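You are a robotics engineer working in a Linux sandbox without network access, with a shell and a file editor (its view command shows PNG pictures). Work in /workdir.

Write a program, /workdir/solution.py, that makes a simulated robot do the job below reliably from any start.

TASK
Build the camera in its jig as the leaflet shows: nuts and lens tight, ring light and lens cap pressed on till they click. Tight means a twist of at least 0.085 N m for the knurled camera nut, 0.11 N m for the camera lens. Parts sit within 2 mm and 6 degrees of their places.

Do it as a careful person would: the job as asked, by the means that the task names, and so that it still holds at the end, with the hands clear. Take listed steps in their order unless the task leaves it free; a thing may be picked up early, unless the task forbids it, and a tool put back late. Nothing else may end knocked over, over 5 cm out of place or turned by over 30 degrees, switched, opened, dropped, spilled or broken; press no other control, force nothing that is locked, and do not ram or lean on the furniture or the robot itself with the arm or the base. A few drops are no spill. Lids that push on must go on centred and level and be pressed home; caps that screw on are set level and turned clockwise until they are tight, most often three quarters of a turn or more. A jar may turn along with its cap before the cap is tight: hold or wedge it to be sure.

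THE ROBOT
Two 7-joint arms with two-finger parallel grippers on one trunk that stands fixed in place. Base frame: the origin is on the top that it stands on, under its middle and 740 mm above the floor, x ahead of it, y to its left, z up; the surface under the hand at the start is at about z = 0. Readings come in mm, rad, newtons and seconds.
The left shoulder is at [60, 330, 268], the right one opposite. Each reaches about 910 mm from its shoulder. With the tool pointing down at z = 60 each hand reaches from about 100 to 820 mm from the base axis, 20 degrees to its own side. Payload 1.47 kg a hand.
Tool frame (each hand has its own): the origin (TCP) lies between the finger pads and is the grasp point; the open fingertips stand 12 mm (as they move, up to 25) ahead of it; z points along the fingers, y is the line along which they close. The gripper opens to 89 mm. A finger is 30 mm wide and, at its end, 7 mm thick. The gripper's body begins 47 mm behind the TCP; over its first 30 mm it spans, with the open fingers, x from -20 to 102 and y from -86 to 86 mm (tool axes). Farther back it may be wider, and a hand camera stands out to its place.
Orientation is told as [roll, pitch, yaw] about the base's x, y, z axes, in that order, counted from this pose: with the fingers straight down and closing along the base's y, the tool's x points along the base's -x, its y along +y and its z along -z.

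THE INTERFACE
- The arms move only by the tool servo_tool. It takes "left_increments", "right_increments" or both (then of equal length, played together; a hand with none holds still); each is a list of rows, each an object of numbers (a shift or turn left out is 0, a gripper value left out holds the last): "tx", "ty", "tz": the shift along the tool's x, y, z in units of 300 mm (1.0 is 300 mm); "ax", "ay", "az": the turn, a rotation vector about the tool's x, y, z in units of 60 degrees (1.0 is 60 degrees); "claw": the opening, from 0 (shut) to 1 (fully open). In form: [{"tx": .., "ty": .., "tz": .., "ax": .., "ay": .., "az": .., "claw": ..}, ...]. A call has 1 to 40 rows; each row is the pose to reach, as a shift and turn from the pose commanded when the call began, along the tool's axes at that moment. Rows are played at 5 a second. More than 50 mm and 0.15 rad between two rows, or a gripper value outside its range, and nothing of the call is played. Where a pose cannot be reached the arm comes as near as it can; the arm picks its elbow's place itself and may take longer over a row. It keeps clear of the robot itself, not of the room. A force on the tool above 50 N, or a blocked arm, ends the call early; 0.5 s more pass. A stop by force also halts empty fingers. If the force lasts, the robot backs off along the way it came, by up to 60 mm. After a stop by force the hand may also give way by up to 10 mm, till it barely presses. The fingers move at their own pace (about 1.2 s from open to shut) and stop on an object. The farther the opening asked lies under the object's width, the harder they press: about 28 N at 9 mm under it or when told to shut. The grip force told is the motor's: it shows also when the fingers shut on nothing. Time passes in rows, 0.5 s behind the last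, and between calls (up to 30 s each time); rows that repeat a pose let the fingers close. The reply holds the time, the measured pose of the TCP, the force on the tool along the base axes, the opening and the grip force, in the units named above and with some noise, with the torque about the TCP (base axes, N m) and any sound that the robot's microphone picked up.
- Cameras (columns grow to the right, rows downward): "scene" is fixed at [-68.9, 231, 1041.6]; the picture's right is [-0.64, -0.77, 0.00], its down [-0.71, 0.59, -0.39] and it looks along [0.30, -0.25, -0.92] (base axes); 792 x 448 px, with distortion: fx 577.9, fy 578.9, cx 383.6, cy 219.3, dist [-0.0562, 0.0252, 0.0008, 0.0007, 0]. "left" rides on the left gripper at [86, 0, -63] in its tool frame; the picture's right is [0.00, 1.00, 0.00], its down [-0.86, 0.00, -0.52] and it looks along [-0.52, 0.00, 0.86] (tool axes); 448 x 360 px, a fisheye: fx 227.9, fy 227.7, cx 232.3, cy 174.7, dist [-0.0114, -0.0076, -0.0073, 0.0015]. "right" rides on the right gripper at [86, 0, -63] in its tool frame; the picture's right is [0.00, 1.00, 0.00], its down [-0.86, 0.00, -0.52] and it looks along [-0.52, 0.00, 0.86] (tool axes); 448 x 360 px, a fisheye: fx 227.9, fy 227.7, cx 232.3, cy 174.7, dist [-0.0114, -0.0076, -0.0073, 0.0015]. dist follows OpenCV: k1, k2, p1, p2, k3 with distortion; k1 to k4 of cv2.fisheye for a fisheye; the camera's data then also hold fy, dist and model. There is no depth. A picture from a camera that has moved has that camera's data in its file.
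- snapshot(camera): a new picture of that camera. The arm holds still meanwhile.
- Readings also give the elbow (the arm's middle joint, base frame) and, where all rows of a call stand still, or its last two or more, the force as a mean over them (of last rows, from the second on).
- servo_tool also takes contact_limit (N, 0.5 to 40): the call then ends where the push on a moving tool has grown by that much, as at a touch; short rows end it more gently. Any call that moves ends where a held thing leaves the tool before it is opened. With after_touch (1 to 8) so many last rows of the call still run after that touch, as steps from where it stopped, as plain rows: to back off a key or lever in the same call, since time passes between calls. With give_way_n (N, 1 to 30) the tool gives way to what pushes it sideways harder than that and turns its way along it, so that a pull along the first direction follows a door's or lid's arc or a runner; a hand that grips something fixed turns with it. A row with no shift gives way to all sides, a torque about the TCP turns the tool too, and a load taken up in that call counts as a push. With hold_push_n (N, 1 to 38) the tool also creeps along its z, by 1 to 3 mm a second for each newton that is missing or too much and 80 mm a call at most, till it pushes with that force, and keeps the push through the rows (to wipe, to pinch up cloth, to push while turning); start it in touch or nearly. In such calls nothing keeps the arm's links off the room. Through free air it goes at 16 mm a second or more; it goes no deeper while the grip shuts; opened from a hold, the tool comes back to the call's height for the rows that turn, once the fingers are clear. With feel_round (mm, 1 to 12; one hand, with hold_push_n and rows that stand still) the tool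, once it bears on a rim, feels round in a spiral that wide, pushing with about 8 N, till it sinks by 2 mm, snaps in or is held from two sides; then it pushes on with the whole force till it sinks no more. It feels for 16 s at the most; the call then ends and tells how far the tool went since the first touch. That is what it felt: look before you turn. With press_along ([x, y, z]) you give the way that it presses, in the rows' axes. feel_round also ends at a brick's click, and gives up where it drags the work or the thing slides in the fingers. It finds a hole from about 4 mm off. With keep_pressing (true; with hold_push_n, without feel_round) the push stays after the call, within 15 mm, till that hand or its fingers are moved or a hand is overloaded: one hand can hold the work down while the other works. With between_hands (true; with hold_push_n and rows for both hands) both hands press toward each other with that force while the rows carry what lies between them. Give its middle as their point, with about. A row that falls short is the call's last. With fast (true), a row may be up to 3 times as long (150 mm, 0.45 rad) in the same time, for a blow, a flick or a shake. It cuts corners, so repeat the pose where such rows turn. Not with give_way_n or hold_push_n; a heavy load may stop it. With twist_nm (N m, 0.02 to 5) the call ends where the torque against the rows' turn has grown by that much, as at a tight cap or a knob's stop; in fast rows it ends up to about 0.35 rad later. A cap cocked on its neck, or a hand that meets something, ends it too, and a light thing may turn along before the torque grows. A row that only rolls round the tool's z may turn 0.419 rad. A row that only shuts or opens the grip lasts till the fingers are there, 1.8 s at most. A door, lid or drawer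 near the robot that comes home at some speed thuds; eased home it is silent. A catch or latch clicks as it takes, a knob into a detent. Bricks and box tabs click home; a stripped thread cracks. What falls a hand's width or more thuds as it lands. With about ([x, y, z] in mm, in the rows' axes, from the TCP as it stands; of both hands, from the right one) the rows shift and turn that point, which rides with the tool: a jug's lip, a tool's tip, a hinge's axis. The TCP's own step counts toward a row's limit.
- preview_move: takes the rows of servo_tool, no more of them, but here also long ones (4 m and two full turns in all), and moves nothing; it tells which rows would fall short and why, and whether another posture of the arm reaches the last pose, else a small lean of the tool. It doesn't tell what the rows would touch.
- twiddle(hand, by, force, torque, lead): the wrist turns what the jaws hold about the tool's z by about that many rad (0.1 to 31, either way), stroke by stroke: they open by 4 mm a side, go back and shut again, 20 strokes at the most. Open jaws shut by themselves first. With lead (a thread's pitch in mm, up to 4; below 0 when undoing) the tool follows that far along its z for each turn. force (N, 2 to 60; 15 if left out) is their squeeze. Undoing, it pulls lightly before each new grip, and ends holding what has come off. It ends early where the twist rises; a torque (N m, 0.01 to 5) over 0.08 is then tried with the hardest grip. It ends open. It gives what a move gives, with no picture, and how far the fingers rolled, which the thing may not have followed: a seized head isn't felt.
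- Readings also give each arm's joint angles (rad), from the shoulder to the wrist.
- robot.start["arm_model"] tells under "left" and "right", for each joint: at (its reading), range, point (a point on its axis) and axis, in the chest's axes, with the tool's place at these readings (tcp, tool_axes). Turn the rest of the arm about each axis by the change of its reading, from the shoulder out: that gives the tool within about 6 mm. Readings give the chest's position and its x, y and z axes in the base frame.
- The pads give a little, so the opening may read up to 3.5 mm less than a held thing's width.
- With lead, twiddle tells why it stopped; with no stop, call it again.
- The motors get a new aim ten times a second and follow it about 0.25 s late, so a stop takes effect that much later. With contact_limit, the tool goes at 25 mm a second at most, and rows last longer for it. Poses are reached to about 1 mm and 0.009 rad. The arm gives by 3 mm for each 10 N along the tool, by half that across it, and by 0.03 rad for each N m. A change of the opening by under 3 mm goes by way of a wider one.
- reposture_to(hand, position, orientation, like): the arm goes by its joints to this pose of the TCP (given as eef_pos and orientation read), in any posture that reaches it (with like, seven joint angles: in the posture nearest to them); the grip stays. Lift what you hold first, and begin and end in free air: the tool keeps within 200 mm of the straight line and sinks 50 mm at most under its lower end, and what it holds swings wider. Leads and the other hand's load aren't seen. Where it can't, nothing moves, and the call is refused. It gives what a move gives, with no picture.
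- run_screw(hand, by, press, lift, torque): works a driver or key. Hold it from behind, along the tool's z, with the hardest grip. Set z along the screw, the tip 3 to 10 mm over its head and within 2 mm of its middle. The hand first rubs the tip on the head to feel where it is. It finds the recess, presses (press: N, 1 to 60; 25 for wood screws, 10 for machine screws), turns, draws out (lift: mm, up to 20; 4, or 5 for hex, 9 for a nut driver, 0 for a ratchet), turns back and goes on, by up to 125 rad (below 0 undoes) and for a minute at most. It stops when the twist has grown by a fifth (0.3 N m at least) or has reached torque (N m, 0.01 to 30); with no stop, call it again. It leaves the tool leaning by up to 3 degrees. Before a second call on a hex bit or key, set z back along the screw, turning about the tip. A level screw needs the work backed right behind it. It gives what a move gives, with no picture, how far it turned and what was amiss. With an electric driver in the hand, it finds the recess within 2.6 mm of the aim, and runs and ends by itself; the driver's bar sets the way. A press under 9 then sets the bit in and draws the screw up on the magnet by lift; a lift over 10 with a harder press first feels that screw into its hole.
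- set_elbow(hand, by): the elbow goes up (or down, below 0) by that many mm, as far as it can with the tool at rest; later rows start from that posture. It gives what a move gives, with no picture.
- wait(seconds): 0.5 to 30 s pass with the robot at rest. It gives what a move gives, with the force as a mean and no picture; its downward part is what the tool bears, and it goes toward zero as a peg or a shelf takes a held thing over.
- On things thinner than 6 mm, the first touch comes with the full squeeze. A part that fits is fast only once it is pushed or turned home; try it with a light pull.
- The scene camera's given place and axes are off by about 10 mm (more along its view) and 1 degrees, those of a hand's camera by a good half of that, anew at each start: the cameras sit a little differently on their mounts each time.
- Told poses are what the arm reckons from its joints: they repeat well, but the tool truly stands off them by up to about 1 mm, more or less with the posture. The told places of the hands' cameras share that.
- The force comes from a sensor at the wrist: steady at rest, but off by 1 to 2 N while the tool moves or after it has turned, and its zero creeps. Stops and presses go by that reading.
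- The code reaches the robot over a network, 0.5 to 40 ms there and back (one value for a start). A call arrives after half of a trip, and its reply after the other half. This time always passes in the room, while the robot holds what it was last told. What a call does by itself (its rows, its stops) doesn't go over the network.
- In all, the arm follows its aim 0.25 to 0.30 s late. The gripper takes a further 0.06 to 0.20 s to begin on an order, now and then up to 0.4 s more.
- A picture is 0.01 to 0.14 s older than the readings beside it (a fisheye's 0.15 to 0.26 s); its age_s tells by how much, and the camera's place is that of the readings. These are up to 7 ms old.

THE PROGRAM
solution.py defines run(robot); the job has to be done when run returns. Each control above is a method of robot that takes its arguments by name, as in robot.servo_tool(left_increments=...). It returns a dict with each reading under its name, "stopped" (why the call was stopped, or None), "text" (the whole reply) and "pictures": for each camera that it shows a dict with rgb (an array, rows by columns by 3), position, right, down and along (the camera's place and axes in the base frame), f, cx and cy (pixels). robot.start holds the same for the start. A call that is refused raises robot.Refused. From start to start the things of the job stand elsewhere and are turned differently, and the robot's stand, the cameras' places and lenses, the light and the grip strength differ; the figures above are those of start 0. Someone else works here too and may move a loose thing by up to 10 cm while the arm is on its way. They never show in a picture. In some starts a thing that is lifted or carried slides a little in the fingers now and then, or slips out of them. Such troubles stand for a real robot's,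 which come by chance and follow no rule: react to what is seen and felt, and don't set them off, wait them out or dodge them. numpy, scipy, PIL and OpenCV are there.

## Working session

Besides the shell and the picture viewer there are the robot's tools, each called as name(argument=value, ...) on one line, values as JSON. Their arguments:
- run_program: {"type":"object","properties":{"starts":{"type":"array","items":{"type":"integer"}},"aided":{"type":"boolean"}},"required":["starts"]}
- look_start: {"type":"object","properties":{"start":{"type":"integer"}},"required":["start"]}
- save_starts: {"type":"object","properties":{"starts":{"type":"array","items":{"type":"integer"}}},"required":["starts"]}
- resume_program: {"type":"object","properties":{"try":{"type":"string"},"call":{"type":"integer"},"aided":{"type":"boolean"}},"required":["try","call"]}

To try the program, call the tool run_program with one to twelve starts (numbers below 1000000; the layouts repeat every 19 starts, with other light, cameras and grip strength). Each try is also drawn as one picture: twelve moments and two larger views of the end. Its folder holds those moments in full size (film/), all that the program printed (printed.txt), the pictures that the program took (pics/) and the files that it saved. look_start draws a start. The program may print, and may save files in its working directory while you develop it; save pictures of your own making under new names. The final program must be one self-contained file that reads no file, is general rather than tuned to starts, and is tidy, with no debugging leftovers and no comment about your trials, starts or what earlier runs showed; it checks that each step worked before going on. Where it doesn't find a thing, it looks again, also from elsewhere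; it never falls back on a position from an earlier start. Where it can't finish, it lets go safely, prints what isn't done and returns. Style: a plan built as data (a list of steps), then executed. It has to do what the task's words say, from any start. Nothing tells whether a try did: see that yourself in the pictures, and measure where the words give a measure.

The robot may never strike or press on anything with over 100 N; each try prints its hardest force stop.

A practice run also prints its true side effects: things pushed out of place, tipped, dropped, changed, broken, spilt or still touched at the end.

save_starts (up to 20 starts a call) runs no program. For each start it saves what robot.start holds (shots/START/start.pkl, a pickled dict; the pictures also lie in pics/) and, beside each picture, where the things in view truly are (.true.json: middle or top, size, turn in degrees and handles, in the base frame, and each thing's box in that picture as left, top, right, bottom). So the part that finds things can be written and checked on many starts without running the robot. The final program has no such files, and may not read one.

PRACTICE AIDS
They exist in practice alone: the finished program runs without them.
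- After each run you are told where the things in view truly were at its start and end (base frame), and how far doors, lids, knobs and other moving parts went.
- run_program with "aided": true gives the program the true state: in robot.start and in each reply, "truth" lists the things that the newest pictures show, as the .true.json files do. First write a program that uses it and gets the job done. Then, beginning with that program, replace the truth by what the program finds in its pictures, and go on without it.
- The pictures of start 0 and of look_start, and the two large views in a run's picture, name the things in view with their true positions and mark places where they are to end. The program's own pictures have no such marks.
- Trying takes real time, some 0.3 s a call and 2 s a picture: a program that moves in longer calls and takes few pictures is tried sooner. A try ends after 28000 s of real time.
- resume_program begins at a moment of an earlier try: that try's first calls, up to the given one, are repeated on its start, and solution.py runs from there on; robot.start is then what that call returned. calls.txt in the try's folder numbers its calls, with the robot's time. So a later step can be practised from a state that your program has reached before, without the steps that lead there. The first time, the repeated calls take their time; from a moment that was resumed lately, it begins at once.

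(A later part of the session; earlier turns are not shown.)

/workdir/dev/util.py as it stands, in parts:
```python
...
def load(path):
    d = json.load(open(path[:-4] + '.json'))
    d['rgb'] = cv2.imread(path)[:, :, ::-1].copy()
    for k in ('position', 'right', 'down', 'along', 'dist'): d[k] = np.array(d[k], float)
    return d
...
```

```bash
cd /workdir/dev/src; cat 50_calib.py 60_grasp.py 70_build.py
```

```text
# ---------------------------------------------------------------- calibrating on the jig

def find_jig(views, others):
    """The jig's rough pose, or None. Each view is taken by itself, as the cameras are not calibrated yet."""
    for place, _ in Overhead(views, others).spots(JIG)[:4]:
        fits = [locate([view], JIG, place, others) for view in nearest_views(views, place, others, 3)]
        fits = [fit for fit in fits if fit[1] > 0.35]
        if len(fits) > 1:
            best, _ = max(fits, key=lambda fit: fit[1])
            return frame(np.mean([pose[:3, 3] for pose, _ in fits], 0)) @ spin(wrap(heading(best), math.pi))
    return None


def calibration_poses(hand, jig):
    """Poses over the jig that differ enough to tell the camera's seat from the jig's place."""
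    over = jig[:3, 3] + 108 * Z
    bearing = hand.polar(upright(over, 0))[0]
    poses = []
    for quarter in (1, 2, 3):
        centred = upright(over, bearing + hand.sign * quarter * math.pi / 2)
        poses += [centred, centred @ shift(x=-55)]
        if quarter == 2:
            poses += [frame(over) @ spin(tilt, centred[:3, 0]) @ frame(-over) @ centred @ shift(-15, 40 * tilt, -20)
                      for tilt in (0.35, -0.35)]
    return poses


def calibrate(views, jig):
    """The camera's mount and the jig's pose, from views of the bare jig."""
    mount, places = np.zeros(6), []
    for view in views:
        view.remount(mount)
        found, _ = search([view], JIG.solids, [jig], (27, 27, 12), 3.0)
        found, _ = search([view], JIG.solids, [found @ spin(a) for a in (-0.04, 0, 0.04)], (3, 3, 5), 1.0)
        places.append(found[:3, 3])
    # Each view finds the jig off its true place by the camera's shift, turned with the tool.
    terms = np.vstack([np.c_[np.eye(3), -view.tool[:3, :3]] for view in views] + [10 * np.eye(6)[2]])
    seen, weights = np.r_[np.ravel(places), 0], np.ones(len(terms))
    for _ in range(6):
        answer = np.linalg.lstsq(terms * weights[:, None], seen * weights, rcond=None)[0]
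        weights = 1 / np.sqrt(1 + ((terms @ answer - seen) / 1.5) ** 2)
    for view in views:
        view.remount(np.r_[answer[3:], 0, 0, 0])
    jig = frame(answer[:3]) @ spin(heading(jig))
    jig, match = align(views, JIG.solids, jig, [3, 3, 0.3, 1e-4, 1e-4, 0.05, 3, 3, 3, 0.02, 0.02, 0.02], (6, 4, 3, 2, 2, 2))
    return views[0].mount, jig, match


# ---------------------------------------------------------------- choosing a grasp

PITCHES = (0.0, 0.2, -0.2, 0.35, -0.35, 0.5, -0.5, 0.65, -0.65, 0.8, -0.8, 1.0, -1.0)
Move = namedtuple('Move', 'cost hand grasp goal')  # grasp: the tool's pose in the frame of the part


@lru_cache
def grasps(part, pitch):
    """Tool poses in the part's frame, pitched so far off its axis, each with its cost; the firmest first."""
    grip, found = part.grip, []
    middle, length = (grip.low + grip.high) / 2, grip.high - grip.low
    line = np.linspace(grip.low, grip.high, 31)[:, None] * Z
    for aside, deeper in itertools.product((0, -5, 5, -9, 9, -12, 12), (0, -2.5, 2.5, -5, 5, -8)):
        tips = shift(z=middle) @ spin(pitch, Y) @ shift(aside, 0, grip.bite - middle - deeper)
        across, _, up = apply(inv(tips), line).T
        contact = length * np.mean((np.abs(across) < 14) & (up > min(0.5, length / 4)) & (up < 30))
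        tool = tips @ shift(z=fingertip(grip.width)) @ DOWN
        if (contact >= min(4, length) and tips[2, 3] - 15.6 * abs(math.sin(pitch)) >= grip.floor
                and apply(inv(tool), part.outline)[:, 2].min() > -42):
            found.append(((abs(aside) + abs(deeper)) / 12 + 2 / max(contact, 4), tool))
    return sorted(found, key=lambda entry: entry[0])


def moves(hands, thing, relief, pitches, goals):
    """Ways to take the thing to one of the goals (cost, pose) that leave room for the hand, the easiest first."""
    part, pose = thing.part, relief.grounded(thing)
    width, directions, found = part.grip.width, [], []
    for hand, pitch, way in itertools.product(hands, pitches, range(part.grip.ways)):
        turn = spin(2 * math.pi * way / part.grip.ways)
        if grasps(part, pitch) and abs((pose @ turn)[2, 1]) < (0.15 if thing.lying else 0.5):
            directions.append((hand.strain(pose @ turn @ grasps(part, pitch)[0][1]), hand, pitch, turn))
    for strain, hand, pitch, turn in sorted(directions, key=lambda entry: entry[0]):
        if strain == math.inf or len(found) >= 60:
            break
        for cost, grasp in ((cost, turn @ grasp) for cost, grasp in grasps(part, pitch)):
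            cost += strain + relief.crowding(pose @ grasp, width)
            ends = [] if cost == math.inf else [(extra + hand.strain(goal @ grasp), goal) for extra, goal in goals]
            best = Move(math.inf, hand, grasp, None)
            for extra, goal in sorted(ends, key=lambda entry: entry[0]):
                if cost + extra < best.cost:
                    total = cost + extra + relief.crowding(goal @ grasp, width)
                    best = Move(total, hand, grasp, goal) if total < best.cost else best
            if best.goal is not None:
                found.append(best)
                break
    return sorted(found, key=lambda move: move.cost)


def seats(step, jig, thing):
    """The poses, each with its cost, in which a part can be let go on the build. It keeps facing as it does."""
    part, height = step.part, step.seat + (step.finish.travel if isinstance(step.finish, Thread) else 0)
    if part.sides:
        facing = heading(inv(jig) @ thing.pose)
        return [(0.0, jig @ shift(*step.at, height) @ spin(facing - wrap(facing, 2 * math.pi / part.sides)))]
    heights = [(0.0, height)] + [(1.0, step.entry - 11)] * (thing.lying and step.entry - 11 > height)
    return [(cost, jig @ shift(*step.at, z) @ spin(k * math.pi / 12)) for cost, z in heights for k in range(24)]


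def rests(hands, thing, relief):
    """Poses, each with its cost, in which a part can be stood on free ground that is easy to reach."""
    def cost(spot):
        return min(hand.strain(hand.over(spot, OPEN)) for hand in hands) + norm(spot - thing.middle) / 500

    spots = []
    for spot in sorted(relief.free_spots(1.2 * thing.part.radius + 30), key=cost):
        if len(spots) < 3 and all(norm(spot - other) > 60 for other in [thing.middle, *spots]):
            spots.append(spot)
    return [(cost(spot), frame(spot) @ spin(k * math.pi / 6)) for spot in spots for k in range(12)]


# ---------------------------------------------------------------- building

# Where each hand looks over the table from: bearing to its own side, and distance from its shoulder.
LOOKOUTS = ((0.9, 280), (0.3, 280), (-0.4, 280), (-1.0, 280), (-1.1, 440), (-0.7, 440), (-0.3, 440), (0.15, 440),
            (0.6, 440))
WINDINGS = (math.pi, math.pi + 0.9, math.pi - 0.9)  # how the wrist is turned for a first, second and third look
TRIES = 6


class Builder:
    def __init__(self, robot):
        self.link = Link(robot)
        self.hands = [Hand(self.link, side) for side in ('left', 'right')]
        self.bench = Bench([hand.shoulder for hand in self.hands])
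        self.relief = None
        self.waiting = [step.part for step in PLAN]  # the parts that are not built in yet
        self.failed = []                             # the grasps tried in this step: hand, tool pose

    def travel(self, hand, pose):
        self.make_way(hand)
        hand.follow(hand.route(hand.aim, pose, self.relief, hand.load))

    def make_way(self, hand):
        for other in self.hands:
            if other is not hand:
                other.park(self.relief)

    def survey(self, winding):
        """Pictures of the whole table, with the hand that took each."""
        views = []
        for hand in self.hands:
            self.make_way(hand)
            hand.park(self.relief)
            hand.set_gap(OPEN)
            for bearing, distance in LOOKOUTS:
                way = hand.arc(hand.aim, hand.from_polar(hand.sign * bearing, distance, 320, winding))
                with suppress(Setback):
                    hand.follow(way)
                views.append((hand, hand.look()))
        return views

    def chart(self, views):
        for hand, view in views:
            view.remount(hand.mount)
        self.bench.chart([view for _, view in views], self.waiting)
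        self.relief = Relief(self.bench)

    def get_bearings(self):
        """Finds the jig, learns from it how the cameras sit, and then finds all else."""
        for winding in WINDINGS:
            views = self.survey(winding)
            jig = find_jig([view for _, view in views], self.bench.robot)
            if jig is not None:
                break
        else:
            raise Setback('the jig was not found')
        self.bench.jig = Thing(JIG, jig)
        self.bench.find_furniture([view for _, view in views])
        self.relief = Relief(self.bench)
        for hand in self.hands[::-1]:
            close_ups = []
            for pose in calibration_poses(hand, jig):
                self.travel(hand, pose)
                close_ups.append(hand.look())
            hand.mount, hand.jig, match = calibrate(close_ups, jig)
            if match < 0.35:
                raise Setback(f'the {hand.side} camera could not be calibrated')
        self.bench.jig.pose = frame(np.mean([hand.jig[:3, 3] for hand in self.hands], 0) * [1, 1, 0]) @ spin(heading(hand.jig))
        self.chart(views)

    def close_views(self, hand, pose):
        """Two views of what lies under the hand at this pose; the hand stays over it, as low as is safe."""
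        hover = shift(z=self.relief.headroom(pose, hand.load, 9)) @ pose
        aside = frame(15 * Z - 50 * hover[:3, 0] * [1, 1, 0]) @ hover
        aside = shift(z=max(0, self.relief.headroom(aside, hand.load, 9))) @ aside
        self.make_way(hand)
        if not hand.reaches(hand.route(hand.aim, aside, self.relief, hand.load)):
            aside = shift(z=60) @ hover
        views = []
        for stop in (aside, hover):
            self.travel(hand, stop)
            views.append(hand.look())
        return views

    def choose(self, thing, step):
        """The way to take the thing, and whether it leads to its seat or only to a better place to take it from."""
        relief = Relief(self.bench, thing)
        to_seat, to_rest = seats(step, self.bench.jig.pose, thing), rests(self.hands, thing, relief)
        for pitches, goals in ((PITCHES[:1], to_seat), (PITCHES, to_rest), (PITCHES, to_seat)):
            found = moves(self.hands, thing, relief, pitches, goals)
            for move in sorted(found, key=lambda move: move.cost + self.distrust(move, thing))[:30]:
                hand, start, end = move.hand, thing.pose @ move.grasp, move.goal @ move.grasp
                self.make_way(hand)
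                if hand.reaches(hand.route(hand.aim, start, self.relief, None),
                                hand.route(start, end, relief, Thing(thing.part, inv(move.grasp)))):
                    return move, goals is to_seat
        raise Setback(f'no way was found to take the {thing.part.name}')

    def distrust(self, move, thing):
        tool = thing.pose @ move.grasp
        return sum(2.0 for hand, tried in self.failed if hand is move.hand and norm(turn_of(inv(tried) @ tool)) < 0.5)

    def spot(self, part):
        """The nearest loose part of this kind; it is looked for from elsewhere if none is known."""
        for winding in (*WINDINGS[1:], None):
            things = [thing for thing in self.bench.loose if thing.part is part]
            if things:
                return min(things, key=lambda thing: norm(thing.middle - self.bench.jig.middle))
            if winding:
                self.chart(self.survey(winding))
        raise Setback(f'the {part.name} was not found')

    def measure(self, hand, thing, grasp):
        """Measures the thing from close by; gives whether the grasp still suits it."""
        self.make_way(hand)
        if hand.gap < OPEN - 3:
            hand.set_gap(OPEN)
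        views, others = self.close_views(hand, thing.pose @ grasp), self.bench.besides(thing)
        pose, match = refine(views, thing.part, thing.pose, 5, others)
        if match < 0.55:
            pose, match = max((pose, match), locate(views, thing.part, thing.middle * [1, 1, 0], others), key=lambda fit: fit[1])
        if match < 0.45:
            self.bench.duds.append(thing.middle)
            raise Setback(f'the {thing.part.name} is not where it was seen')
        turned = norm(turn_of(inv(thing.pose) @ pose))
        thing.pose = pose
        self.relief, without = Relief(self.bench), Relief(self.bench, thing)
        return turned < 0.3 and without.crowding(without.grounded(thing) @ grasp, thing.part.grip.width) < math.inf

    def pick_up(self, hand, thing, grasp):
        part, tool = thing.part, thing.pose @ grasp
        self.failed.append((hand, tool))
        hand.set_gap(part.grip.width + PLAY)
        hand.move(shift(z=hand.aim[2, 3] - tool[2, 3]) @ tool)
        hand.lower(tool[2, 3], 8, 5)
        if hand.pose[2, 3] > tool[2, 3] + 2.5:
            raise Setback(f'the fingers met something on their way to the {part.name}')
        hand.settle(tool, 0.4)
        held = inv(grasp)
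        held[[0, 2], 3] = (inv(hand.pose) @ thing.pose)[[0, 2], 3]
        hand.set_gap(0)
        if not hand.holds(part):
            raise Setback(f'the fingers did not close on the {part.name}')
        hand.load = Thing(part, held)
        self.bench.loose.remove(thing)
        self.relief = Relief(self.bench)
        hand.rise(15, 4)

    def let_go(self, hand):
        """Opens the fingers a little; gives the thing as it then stands."""
        thing = Thing(hand.load.part, hand.pose @ hand.load.pose)
        hand.set_gap(thing.part.grip.width + PLAY)
        hand.load = None
        return thing

    def withdraw(self, hand):
        """Raises the empty hand clear of all things and opens it."""
        self.relief = Relief(self.bench)
        hand.rise(max(5, self.relief.headroom(hand.aim, None, 9)))
        hand.set_gap(OPEN)

    def put_down(self, hand, goal):
        tool = goal @ inv(hand.load.pose)
        self.travel(hand, shift(z=12) @ tool)
        hand.lower(tool[2, 3] - 4, 5, 2)
        thing = self.let_go(hand)
        thing.pose = goal
        self.bench.loose.append(thing)
        self.withdraw(hand)

    def fetch(self, step):
        """Takes up the step's part, if need be by way of a better place; gives the move that brings it to its seat."""
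        thing = self.spot(step.part)
        for _ in range(5):
            move, direct = self.choose(thing, step)
            if self.measure(move.hand, thing, move.grasp):
                self.pick_up(move.hand, thing, move.grasp)
                if direct:
                    return move
                self.put_down(move.hand, move.goal)
                thing = self.bench.loose[-1]
        raise Setback(f'the {step.part.name} could not be taken up')

    def check_load(self, hand, view):
        """Finds out whether the load is still held, and follows it if it has slid in the fingers."""
        load = hand.load
        if not hand.holds(load.part):
            raise Setback(f'the {load.part.name} slipped out of the fingers')
        expected, solids = view.tool @ load.pose, load.part.solids
        pose, match = align([view], solids, expected, [1, 1, 1, 0.03, 0.03, 0.03], (4, 3, 2, 2))
        if match < 0.35 or norm((pose - expected)[:3, 3]) > 1.3:
            raise Setback(f'the {load.part.name} slid in the fingers')

    def measure_build(self, hand, views):
        """How the build, which has some play in its nest, stands off its place on the chart, as this arm sees it."""
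        solids = [solid._replace(edges='') if solid in NEST else solid for solid in self.bench.jig.part.solids]
        others = [Thing(hand.load.part, view.tool @ hand.load.pose) for view in views] if hand.load else []
        pose, match = align(views, solids, hand.jig, [1, 1, 0.2, 1e-4, 1e-4, 0.02], (4, 3, 2, 2), others)
        return (pose if match > 0.2 else hand.jig) @ inv(self.bench.jig.pose)

    def insert(self, step, move):
        """Brings the held part down to its seat and lets go; gives how the build stands off the chart."""
        hand, firm = move.hand, isinstance(step.finish, Click)
        depth = step.entry - move.goal[2, 3]
        for attempt in range(3):
            views = self.close_views(hand, move.goal @ move.grasp)
            self.check_load(hand, views[-1])
            offset = self.measure_build(hand, views)
            tool = offset @ move.goal @ inv(hand.load.pose)
            home = tool[2, 3] + min(3.5, depth / 2)
            hand.settle(shift(z=depth + 2.5) @ tool)
            hand.lower(tool[2, 3] - 2, 6, 2)
            if hand.pose[2, 3] > home and attempt:
                hand.push(10, feel_round=3)
                hand.lower(tool[2, 3] - 2, 6, 2)
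            if hand.pose[2, 3] <= home:
                self.let_go(hand)
                return offset
        raise Setback(f'the {step.part.name} would not go on')

    def screw(self, hand, step, seat):
        """Turns the part down its thread till it is tight, and proves that by a second try."""
        thread, width = step.finish, step.part.grip.width
        needed, turned, stops = 2 * math.pi * thread.travel / thread.pitch, 0.0, 0
        while stops < 2:
            if turned > needed + 40:
                raise Setback(f'the {step.part.name} turns without getting tight')
            height = thread.bite + thread.travel * max(0, 1 - turned / needed)
            tool = hand.over(apply(seat, height * Z), width)
            if not turned and not stops:
                self.travel(hand, shift(z=self.relief.headroom(tool, None, 6)) @ tool)
                hand.set_gap(width + PLAY)
                hand.lower(tool[2, 3], 8, 5)
            hand.follow(hand.arc(hand.aim, tool))
            hand.settle(tool, 0.4)
            angle, tight = hand.twiddle(12.0, thread.pitch, thread.tight * (1.45 if turned < needed + 12 else 1.2))
            turned, stops = turned + angle, (stops * (angle < 0.6) + 1) * tight
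        hand.set_gap(width + PLAY)
        self.withdraw(hand)
        if turned < needed / 2:
            raise Setback(f'the {step.part.name} seized above its seat')

    def press(self, hand, step, seat, clicks):
        """Presses on the part with the fingertips, harder each time, till it has clicked."""
        tool = hand.over(apply(seat, step.part.height * Z), step.finish.gap)
        self.travel(hand, shift(z=self.relief.headroom(tool, None, 6)) @ tool)
        hand.set_gap(step.finish.gap)
        hand.lower(tool[2, 3] - 2, 6, 3)
        for force in (16, 26, 36):
            hand.push(force)
            if self.link.clicks > clicks:
                break
        self.withdraw(hand)
        if self.link.clicks == clicks:
            raise Setback(f'the {step.part.name} did not click')

    def inspect(self, hand, step, pose):
        """Checks that the part is seen where it belongs, if need be also from the other side."""
        part, others = step.part, [self.bench.jig]
        for _ in range(2):
            seen, match = align([hand.look()], part.solids, pose, [1, 1, 0.5, 0.02, 0.02, 0.02], (4, 3, 2, 2), others)
            if match > 0.3 and norm((seen - pose)[:3, 3]) < 2:
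                return
            bearing, distance, height, winding = hand.polar(hand.aim)[:4]
            self.travel(hand, hand.from_polar(bearing, distance, height + 20, winding + math.copysign(2, math.pi - winding)))
        raise Setback(f'the {part.name} is not seen in its place')

    def recover(self):
        """Stands a held part on free ground, frees the hands and charts the table again."""
        for hand in self.hands:
            if hand.load and hand.holds(hand.load.part):
                self.rest_load(hand)
            elif hand.load or hand.gap < OPEN - 3:
                hand.load = None
                hand.set_gap(min(OPEN, hand.gap + PLAY))
                self.withdraw(hand)

    def rest_load(self, hand):
        load = hand.load
        goals = rests([hand], Thing(load.part, hand.pose @ load.pose), self.relief)
        costs = [cost + hand.strain(goal @ inv(load.pose)) + self.relief.crowding(goal @ inv(load.pose), load.part.grip.width)
                 for cost, goal in goals]
        for index in np.argsort(costs)[:12]:
            goal = goals[index][1]
            if costs[index] < math.inf and hand.reaches(hand.route(hand.aim, goal @ inv(load.pose), self.relief, load)):
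                return self.put_down(hand, goal)
        raise Setback(f'there is no place to put the {load.part.name} down')

    def carry_out(self, step):
        self.failed, self.bench.duds, clicks = [], [], self.link.clicks
        for attempt in range(TRIES):
            try:
                move = self.fetch(step)
                hand, offset = move.hand, self.insert(step, move)
                break
            except Setback as setback:
                if attempt == TRIES - 1:
                    raise
                print(f'Trying again: {setback}.')
                self.recover()
                self.chart(self.survey(WINDINGS[0]))
        jig = self.bench.jig
        below, seat = jig.part, offset @ jig.pose @ shift(*step.at, step.seat)
        jig.part = replace(below, solids=below.solids + moved(step.part.solids, *step.at, step.seat))
        self.waiting.remove(step.part)
        self.withdraw(hand)
        if isinstance(step.finish, Thread):
            self.screw(hand, step, seat)
        elif isinstance(step.finish, Click):
            self.press(hand, step, seat, clicks)
        self.inspect(hand, step, seat)

    def finish(self):
        self.recover()
        for hand in self.hands:
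            hand.park(self.relief)


def run(robot):
    builder, done = Builder(robot), 0
    try:
        builder.get_bearings()
        for step in PLAN:
            builder.carry_out(step)
            done += 1
    except Setback as setback:
        print(f'Stopped: {setback}. Not done: {", ".join(step.part.name for step in PLAN[done:])}.')
    else:
        print('The camera is built.')
    with suppress(Setback):
        builder.finish()
```

```bash
cd /workdir/dev; cat off.py t3.py t10.py util.py dbg.py; head -40 ../all_truth.txt
```

```text
import pickle, json, time, sys, glob
import numpy as np
exec(''.join(open(f).read() for f in sorted(glob.glob('/workdir/dev/src/*.py'))))
from util import save, tile, up
np.set_printoptions(precision=2, suppress=True, linewidth=200)
def p6(T): return np.r_[T[:3, 3], np.degrees(turn_of(T))]
def as_view(d):
    v = View(dict(rgb=d['rgb'], cx=d['centre'][0], cy=d['centre'][1], f=d['focal'][0], fy=d['focal'][1], dist=d['warp'][3::-1]), d['tool'], d['gap'], d['mount'])
    v.info = d
    return v
def views(run, tag=None, side=None):
    return [as_view(d) for d in pickle.load(open(f'/workdir/runs/{run}/log.pkl', 'rb')) if (tag is None or d['tag'].startswith(tag)) and (side is None or d.get('side') == side)]
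def truths(start):
    out = {}
    for f in glob.glob(f'/workdir/shots/{start % 19}/pics/*.true.json'):
        for t in json.load(open(f))['things']: out[t['name'], tuple(t['centre'])] = t
    return list(out.values())
def draw(v, things, s=2):
    im = up(v.image.clip(0, 255).astype(np.uint8), s)
    for solids, pose in things:
        for p in shown_edges(v, solids, pose)[2]: im[int(np.clip((p[1] + .5) * s, 0, im.shape[0] - 1)), int(np.clip((p[0] + .5) * s, 0, im.shape[1] - 1))] = (255, 0, 255)
    return im
def mosaic(V, z=5, res=1.5):
    x, y = np.meshgrid(np.arange(700, -100, -res), np.arange(650, -650, -res), indexing='ij')
    P = np.stack([x, y, 0 * x + z], -1); L = []
    for v in V:
        im = v.sample(v.project(P)); seen = v.sees(P[::4, ::4].reshape(-1, 3)).reshape(P[::4, ::4].shape[:2])
        seen = cv2.resize(seen.astype(np.uint8), P.shape[1::-1]) > 0
        d = norm(P - v.eye, axis=-1); d[~seen] = 1e9; L.append((im, d))
    k = np.argmin([d for _, d in L], 0)
    return np.take_along_axis(np.array([im for im, _ in L]), k[None, ..., None], 0)[0].clip(0, 255).astype(np.uint8), sum((d < 520).astype(int) for _, d in L)
exec(open('/workdir/dev/off.py').read())
NAMES = {JIG:'camera jig', LEAFLET:'camera leaflet', TRAY:'tray', SHELL:'camera shell', POWER_BOARD:'power board', SENSOR_BOARD:'sensor board', RING:'ring light', CAP:'lens cap', LENS:'camera lens', FILTER:'infrared filter', NUT:'knurled camera nut', PLATE:'front plate', SPACER:'board spacer'}
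_locate = locate; tries = []
def locate(views, part, place, others=()):
    t0 = time.time(); r = _locate(views, part, place, others); tries.append((part, place, r, time.time() - t0)); return r
_fl = sweep
def sweep(*a):
    t0 = time.time(); r = _fl(*a); tries.append((a[1], None, r, time.time() - t0)); return r
ims = []
_sp = Overhead.spots; U = {}
def spots(self, part):
    r = _sp(self, part)
    for p, u in r: U[part, tuple(p)] = u
    return r
Overhead.spots = spots
for run in sys.argv[1:]:
    s = int(run.split('start')[1]); V = views(run, 'survey')[:18]; T = truths(s); tries.clear()
    B = Bench([(60, 330, 268), (60, -330, 268)])
    B.jig = Thing(JIG, shift(*[t for t in T if t['name'] == 'camera back'][0]['centre'][:2]))
    t0 = time.time(); B.chart(V, [st.part for st in PLAN]); print('==', run, round(time.time() - t0, 1))
    for part, name in NAMES.items():
        tr = [t for t in T if t['name'] == name or part is TRAY and 'tray' in t['name']]; out = []
        for p, place, (pose, m), dt in tries:
            if p is part:
                c = apply(pose, part.height / 2 * Z) + (96 * X if part is LEAFLET else 0)
                d = min([norm(c[:2] - t['centre'][:2]) for t in tr] or [-1])
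                out.append(('*' if any(t.pose is pose for t in B.loose) else '') + f'{m:.2f}/{U.get((part, tuple(place)), 0) if place is not None else 0:.1f}(d{d:.1f} s{0 if place is None else norm((c - place)[:2]):.0f} z{pose[2,3]:.1f} t{math.degrees(lean(pose)):.0f}' + (f' h{math.degrees(heading(pose)):.0f}' if not part.grip else '') + f' {dt:.0f}s)')
        if out or part is not JIG: print(f'{part.name:16s}', ' '.join(out))
    R = Relief(B); O = Overhead(V, B.robot + B.loose[:1])
    im = cv2.resize((O.colour * 128).clip(0, 255).astype(np.uint8), R.known.shape[::-1])
    im[cv2.morphologyEx(R.known, cv2.MORPH_GRADIENT, np.ones((2, 2))) > 3.5] = (255, 0, 255); im[R.all > R.known] = (0, 255, 255)
    ims.append(cv2.resize(im[::-1, ::-1], None, fx=.7, fy=.7, interpolation=cv2.INTER_AREA))
save('a', tile(ims, 2))
exec(open('/workdir/dev/off.py').read())
import os
class FakeRobot:
    class Refused(Exception): pass
    def __init__(self): self.start = pickle.load(open('/workdir/shots/0/start.pkl', 'rb'))
for run in sys.argv[1:]:
    s = int(run.split('start')[1]); V = views(run, 'survey')[:18]; T = truths(s)
    b = Builder(FakeRobot())
    mounts = [v.mount for v in V]
    for v in V: v.remount(np.zeros(6))
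    t0 = time.time(); j = find_jig(V, b.bench.robot); print('==', s, 'jig', p6(j), [t for t in T if t['name'] == 'camera back'][0]['centre'], round(time.time() - t0, 1))
    for v, m in zip(V, mounts): v.remount(m)
    b.bench.jig = Thing(JIG, shift(*[t for t in T if t['name'] == 'camera back'][0]['centre'][:2]))
    b.bench.chart(V, b.waiting)
    for step in PLAN:
        thing = b.spot(step.part); t0 = time.time()
        relief = Relief(b.bench, thing); t1 = time.time()
        to_seat, to_rest = seats(step, b.bench.jig.pose, thing), rests(b.hands, thing, relief)
        for k, (pitches, goals) in enumerate(((PITCHES[:1], to_seat), (PITCHES, to_rest), (PITCHES, to_seat))):
            found = moves(b.hands, thing, relief, pitches, goals)
            if found: break
        m = found[0] if found else None
        w = step.part.grip.width
        print(f'{step.part.name:16s}', thing.middle.round(), 'phase', k, 'n', len(found), *([] if not m else ['cost %.1f' % m.cost, m.hand.side, 'wind %.1f>%.1f' % (m.hand.polar(thing.pose @ m.grasp)[3], m.hand.polar(m.goal @ m.grasp)[3]), 'tilt %.2f>%.2f' % (lean(thing.pose @ m.grasp @ DOWN), lean(m.goal @ m.grasp @ DOWN)), 'crowd', relief.crowding(relief.grounded(thing) @ m.grasp, w), relief.crowding(m.goal @ m.grasp, w), 'tip', apply(m.grasp, fingertip(w) * Z).round(1), m.goal[:3, 3].round()]), '%.1f+%.1fs' % (t1 - t0, time.time() - t1))
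        b.bench.loose.remove(thing); jig = b.bench.jig
        jig.part = replace(jig.part, solids=jig.part.solids + moved(step.part.solids, *step.at, step.seat))
import json, glob, cv2, numpy as np
def load(path):
    d = json.load(open(path[:-4] + '.json'))
    d['rgb'] = cv2.imread(path)[:, :, ::-1].copy()
    for k in ('position', 'right', 'down', 'along', 'dist'): d[k] = np.array(d[k], float)
    return d
def proj(pic, P):
    P = np.asarray(P, float) - pic['position']
    x, y, z = P @ pic['right'], P @ pic['down'], P @ pic['along']
    k = pic['dist']
    if pic['model'] == 'fisheye':
        r = np.hypot(x, y) + 1e-9; t = np.arctan2(r, z); t2 = t * t
        s = t * (1 + t2 * (k[0] + t2 * (k[1] + t2 * (k[2] + t2 * k[3])))) / r
        return np.stack([pic['cx'] + pic['f'] * x * s, pic['cy'] + pic['fy'] * y * s], -1)
    x, y = x / z, y / z; r2 = x * x + y * y; s = 1 + r2 * (k[0] + r2 * (k[1] + r2 * k[4]))
    return np.stack([pic['cx'] + pic['f'] * (x * s + 2 * k[2] * x * y + k[3] * (r2 + 2 * x * x)), pic['cy'] + pic['fy'] * (y * s + k[2] * (r2 + 2 * y * y) + 2 * k[3] * x * y)], -1)
def plane(pic, o, u, v, w, h, res):
    a, b = np.meshgrid((np.arange(int(w / res)) + .5) * res - w / 2, (np.arange(int(h / res)) + .5) * res - h / 2)
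    uv = proj(pic, np.asarray(o, float) + a[..., None] * np.asarray(u, float) + b[..., None] * np.asarray(v, float)).astype(np.float32)
    return cv2.remap(pic['rgb'], uv[..., 0], uv[..., 1], cv2.INTER_CUBIC)
def save(name, im): cv2.imwrite('/workdir/pics/' + name + '.png', np.ascontiguousarray(im[:, :, ::-1]) if im.ndim == 3 else im)
def tile(ims, n):
    h = max(i.shape[0] for i in ims); w = max(i.shape[1] for i in ims)
    ims = [np.pad(i, ((0, h - i.shape[0]), (0, w - i.shape[1]), (0, 0))) for i in ims]
    while len(ims) % n: ims.append(np.zeros_like(ims[0]))
    return np.vstack([np.hstack(ims[i:i + n]) for i in range(0, len(ims), n)])
def up(im, s): return cv2.resize(im, None, fx=s, fy=s, interpolation=cv2.INTER_CUBIC)
# ---- dev helpers
import pickle, time
np.set_printoptions(precision=2, suppress=True, linewidth=200)
LOG = []
def keep(tag, view, **kw):
    LOG.append(dict(tag=tag, rgb=view.image.astype(np.uint8), centre=view.centre, focal=view.focal, warp=view.warp, tool=view.tool, gap=view.gap, mount=view.mount, **kw))
    return view
def dump(): pickle.dump(LOG, open('log.pkl', 'wb'))
def extra(rep): return ' | '.join(l for l in rep['text'].split('\n') if not l.startswith(('t:', 'left_', 'right_', 'chest ', 'left joints', 'right joints')))
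def p6(T): return np.r_[T[:3, 3], np.degrees(turn_of(T))]
def say(h, tag, rep=None):
    print(f'[{h.link.readings["t"]:.0f}] {tag}: tcp', h.pose[:3, 3], 'tip %.1f' % (h.pose[2, 3] - fingertip(h.gap)), 'F', h.reading('force'), 'M', h.reading('wrist_torque'), 'gap', h.gap, h.reading('grasp_force'), extra(rep) if rep else '')
--- 0
board spacer         [263, 153, 8] -112 0 [0, 16] slr 
board spacer         [443, 153, 8] 68 0 [0, 16] slr 
camera back          [355, 80, 47] -90 0 [16, 78] slr 
camera board tray    [355, 285, 8] -90 0 [0, 15] slr 
camera jig           [355, 80, 11] -90 0 [0, 22] slr 
camera lens          [124, -180, 25] -4 0 [0, 50] slr 
camera optics tray   [365, -136, 8] -92 0 [0, 15] slr 
camera shell         [200, 292, 17] 155 0 [0, 34] slr 
front plate          [509, -200, 11] -110 8 [0, 23] slr 
infrared filter      [251, 8, 6] -23 0 [0, 12] slr 
knurled camera nut   [148, 53, 8] -35 0 [0, 15] slr 
knurled camera nut   [235, 52, 8] -19 0 [0, 15] slr 
lens cap             [453, 65, 6] -8 0 [0, 12] slr 
power board          [417, 329, 21] -90 0 [15, 27] slr 
ring light           [203, -65, 6] 6 0 [0, 12] slr 
sensor board         [417, 241, 18] -90 0 [15, 21] slr 
--- 1
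board spacer         [51, 226, 8] 96 0 [0, 16] slr 
board spacer         [256, 372, 8] 113 0 [0, 16] slr 
camera back          [305, 30, 47] -90 0 [16, 78] slr 
camera board tray    [315, 236, 8] -92 0 [0, 15] slr 
camera leaflet       [578, 51, 133] -89 0 [0, 265] slr 
camera lens          [228, -117, 30] -7 0 [5, 55] slr 
camera optics tray   [305, -175, 8] -90 0 [0, 15] slr 
camera shell         [303, 237, 22] -92 0 [5, 39] slr 
front plate          [299, 155, 15] 156 5 [5, 25] slr 
infrared filter      [321, -316, 6] -52 0 [0, 12] slr 
knurled camera nut   [386, -74, 8] 99 0 [0, 15] slr 
knurled camera nut   [407, -4, 8] 4 0 [0, 15] slr 
lens cap             [314, -120, 11] -133 0 [5, 17] slr 
power board          [379, 278, 21] -92 0 [15, 27] slr 
ring light           [372, -221, 11] -97 0 [5, 17] slr 
sensor board         [376, 190, 18] -92 0 [15, 21] slr 
--- 2
board spacer         [271, 72, 8] 104 0 [0, 16] slr 
board spacer         [327, 212, 13] 73 0 [5, 21] slr 
camera back          [355, 80, 47] -90 0 [16, 78] slr 
camera board tray    [355, 285, 8] -90 0 [0, 15] slr 
camera leaflet       [634, 155, 133] -90 0 [0, 265] slr 
```

View /workdir/start0/pics/000_scene.png

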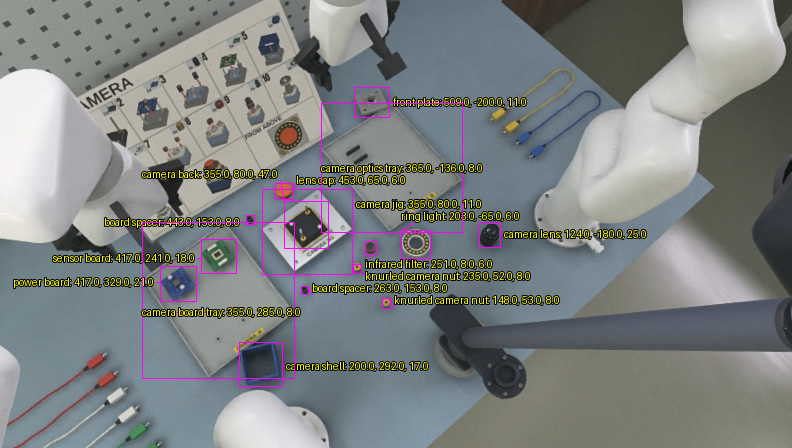

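```bash
cd /workdir; ls runs | tail -30; cat runs/021_start0/calls.txt | tail -20; ls runs/021_start0; cat runs/021_start0/printed.txt | tail -30; python3 -c "
import pickle
s=pickle.load(open('shots/0/start.pkl','rb')); print(s.keys()); print(s['text'][:1500]); print(s['arm_model']['left'])"
```

```text
002_start2
003_start2
004_start2
005_start0
006_start0
007_start0
008_start0
009_start0
010_start0
011_start0
012_start0
013_start0
014_start0
015_start0
016_start0
017_start0
018_start0
019_start0
020_start0
021_start0
022_start1
022_start13
022_start14
022_start3
430 1016.5 s servo_tool
431 1017.9 s servo_tool
432 1019.3 s servo_tool
433 1020.6 s servo_tool
434 1022.0 s servo_tool
435 1023.3 s servo_tool
436 1024.7 s servo_tool
437 1026.0 s servo_tool
438 1027.4 s servo_tool
439 1028.7 s servo_tool
440 1030.1 s servo_tool
441 1031.5 s servo_tool
442 1032.8 s servo_tool
443 1034.2 s servo_tool
444 1035.5 s servo_tool
445 1036.9 s servo_tool
446 1038.2 s servo_tool
447 1039.6 s servo_tool
448 1040.9 s servo_tool
449 1042.3 s servo_tool
calls.txt
film
film.png
printed.txt
solution.py
[355.2  81.3 137.3] [-1.1 -2.1  6.2] [[111.0, 123.0]] 
[355.3  81.3 137.3] [-0.8 -1.8  6.1] [[111.0, 123.0]] 
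[355.3  81.3 137.3] [-0.7 -1.4  7.3] [[111.0, 123.0]] 
[355.5  81.5 137.2] [-1.6 -2.5  9.2] [[111.0, 123.0]] 
[355.4  81.1 136.3] [-2.  -2.9 10. ] [[110.0, 122.0]] heard: snap
[355.4  81.1 136.3] [-2.  -2.8  9.9] [[110.0, 122.0]] 
[355.6  81.3 136.3] [-3.  -4.3 12. ] [[110.0, 122.0]] 
[355.6  81.2 136.3] [-2.6 -3.9 13.1] [[110.0, 122.0]] 
[355.7  81.2 136.2] [-3.1 -4.5 14.7] [[110.0, 122.0]] 
[355.7  81.3 136.2] [-2.8 -6.3 16.8] [[110.0, 122.0]] 
[355.8  81.4 136.2] [-3.4 -7.3 18.6] [[110.0, 122.0]] 
[355.9  81.4 136.2] [-3.4 -7.1 18.5] [[110.0, 122.0]] 
[355.9  81.5 136.2] [-4.2 -7.9 20.6] [[110.0, 122.0]] 
[356.   81.8 135.7] [-4.6 -8.3 21.5] [[110.0, 122.0]] 
[356.   81.8 135.5] [-5.6 -7.9 22.4] [[110.0, 122.0]] 
[355.7  82.  135. ] [-6.  -8.6 23.2] [[110.0, 122.0]] 
dict_keys(['stopped', 'text', 't', 'left_eef_pos', 'left_orientation', 'left_force', 'left_wrist_torque', 'left_finger_gap', 'left_grasp_force', 'left_joint angles', 'left_elbow', 'right_eef_pos', 'right_orientation', 'right_force', 'right_wrist_torque', 'right_finger_gap', 'right_grasp_force', 'right_joint angles', 'right_elbow', 'chest position', 'chest axes', 'pictures', 'arm_model'])
t: 0.0
left_eef_pos: [356.4, 295.2, 349.7]
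left_orientation: [0.0, 0.0, 0.0]
left_force: [0.0, 0.0, 0.0]
left_wrist_torque: [0.0, 0.0, 0.0]
left_finger_gap: 88.9
left_grasp_force: 0.0
left_joint angles: [1.389, -0.993, -0.703, 2.183, -0.586, 1.78, -2.325]
left_elbow: [53.0, 556.0, 462.0]
right_eef_pos: [385.4, -70.0, 357.3]
right_orientation: [0.0, -0.002, -0.002]
right_force: [0.0, 0.0, 0.0]
right_wrist_torque: [0.0, 0.0, 0.0]
right_finger_gap: 88.9
right_grasp_force: 0.1
right_joint angles: [0.646, -0.208, 0.026, 1.89, 0.003, 1.457, -2.47]
right_elbow: [52.0, -334.1, 565.9]
chest position: [0.1, -0.0, 268.1]
chest axes: [[1.0, 0.0, 0.0], [0.0, 1.0, 0.0], [0.0, 0.0, 1.0]]
{'at': [1.38981, -0.99257, -0.70354, 2.18271, -0.58713, 1.78041, -2.32408], 'range': [[-3.05433, 3.05433], [-2.02458, 2.05949], [-3.05433, 3.05433], [-0.05236, 3.15905], [-3.05433, 3.05433], [-1.65806, 3.10669], [-3.05433, 3.05433]], 'point': [[60.0, 330.0, 0.0], [60.0, 330.0, 0.0], [15.8, 571.4, 160.2], [53.2, 555.9, 193.7], [304.4, 350.8, 328.3], [304.4, 350.8, 328.3], [356.4, 295.3, 231.4]], 'axis': [[0.0, 0.0, -1.0], [0.9837, 0.1801, 0.0], [0.1508, -0.8237, -0.5466], [0.6864, 0.4851, -0.5417], [-0.6689, 0.7134, -0.2088], [0.7295, 0.684, 0.0], [-0.0004, 0.0005, 1.0]], 'slides': [False, False, False, False, False, False, False], 'tcp': [356.5, 295.2, 81.6], 'tool_axes': [[-1.0, 0.0, -0.0004], [0.0, 1.0, -0.0005], [0.0004, -0.0005, -1.0]]}
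```

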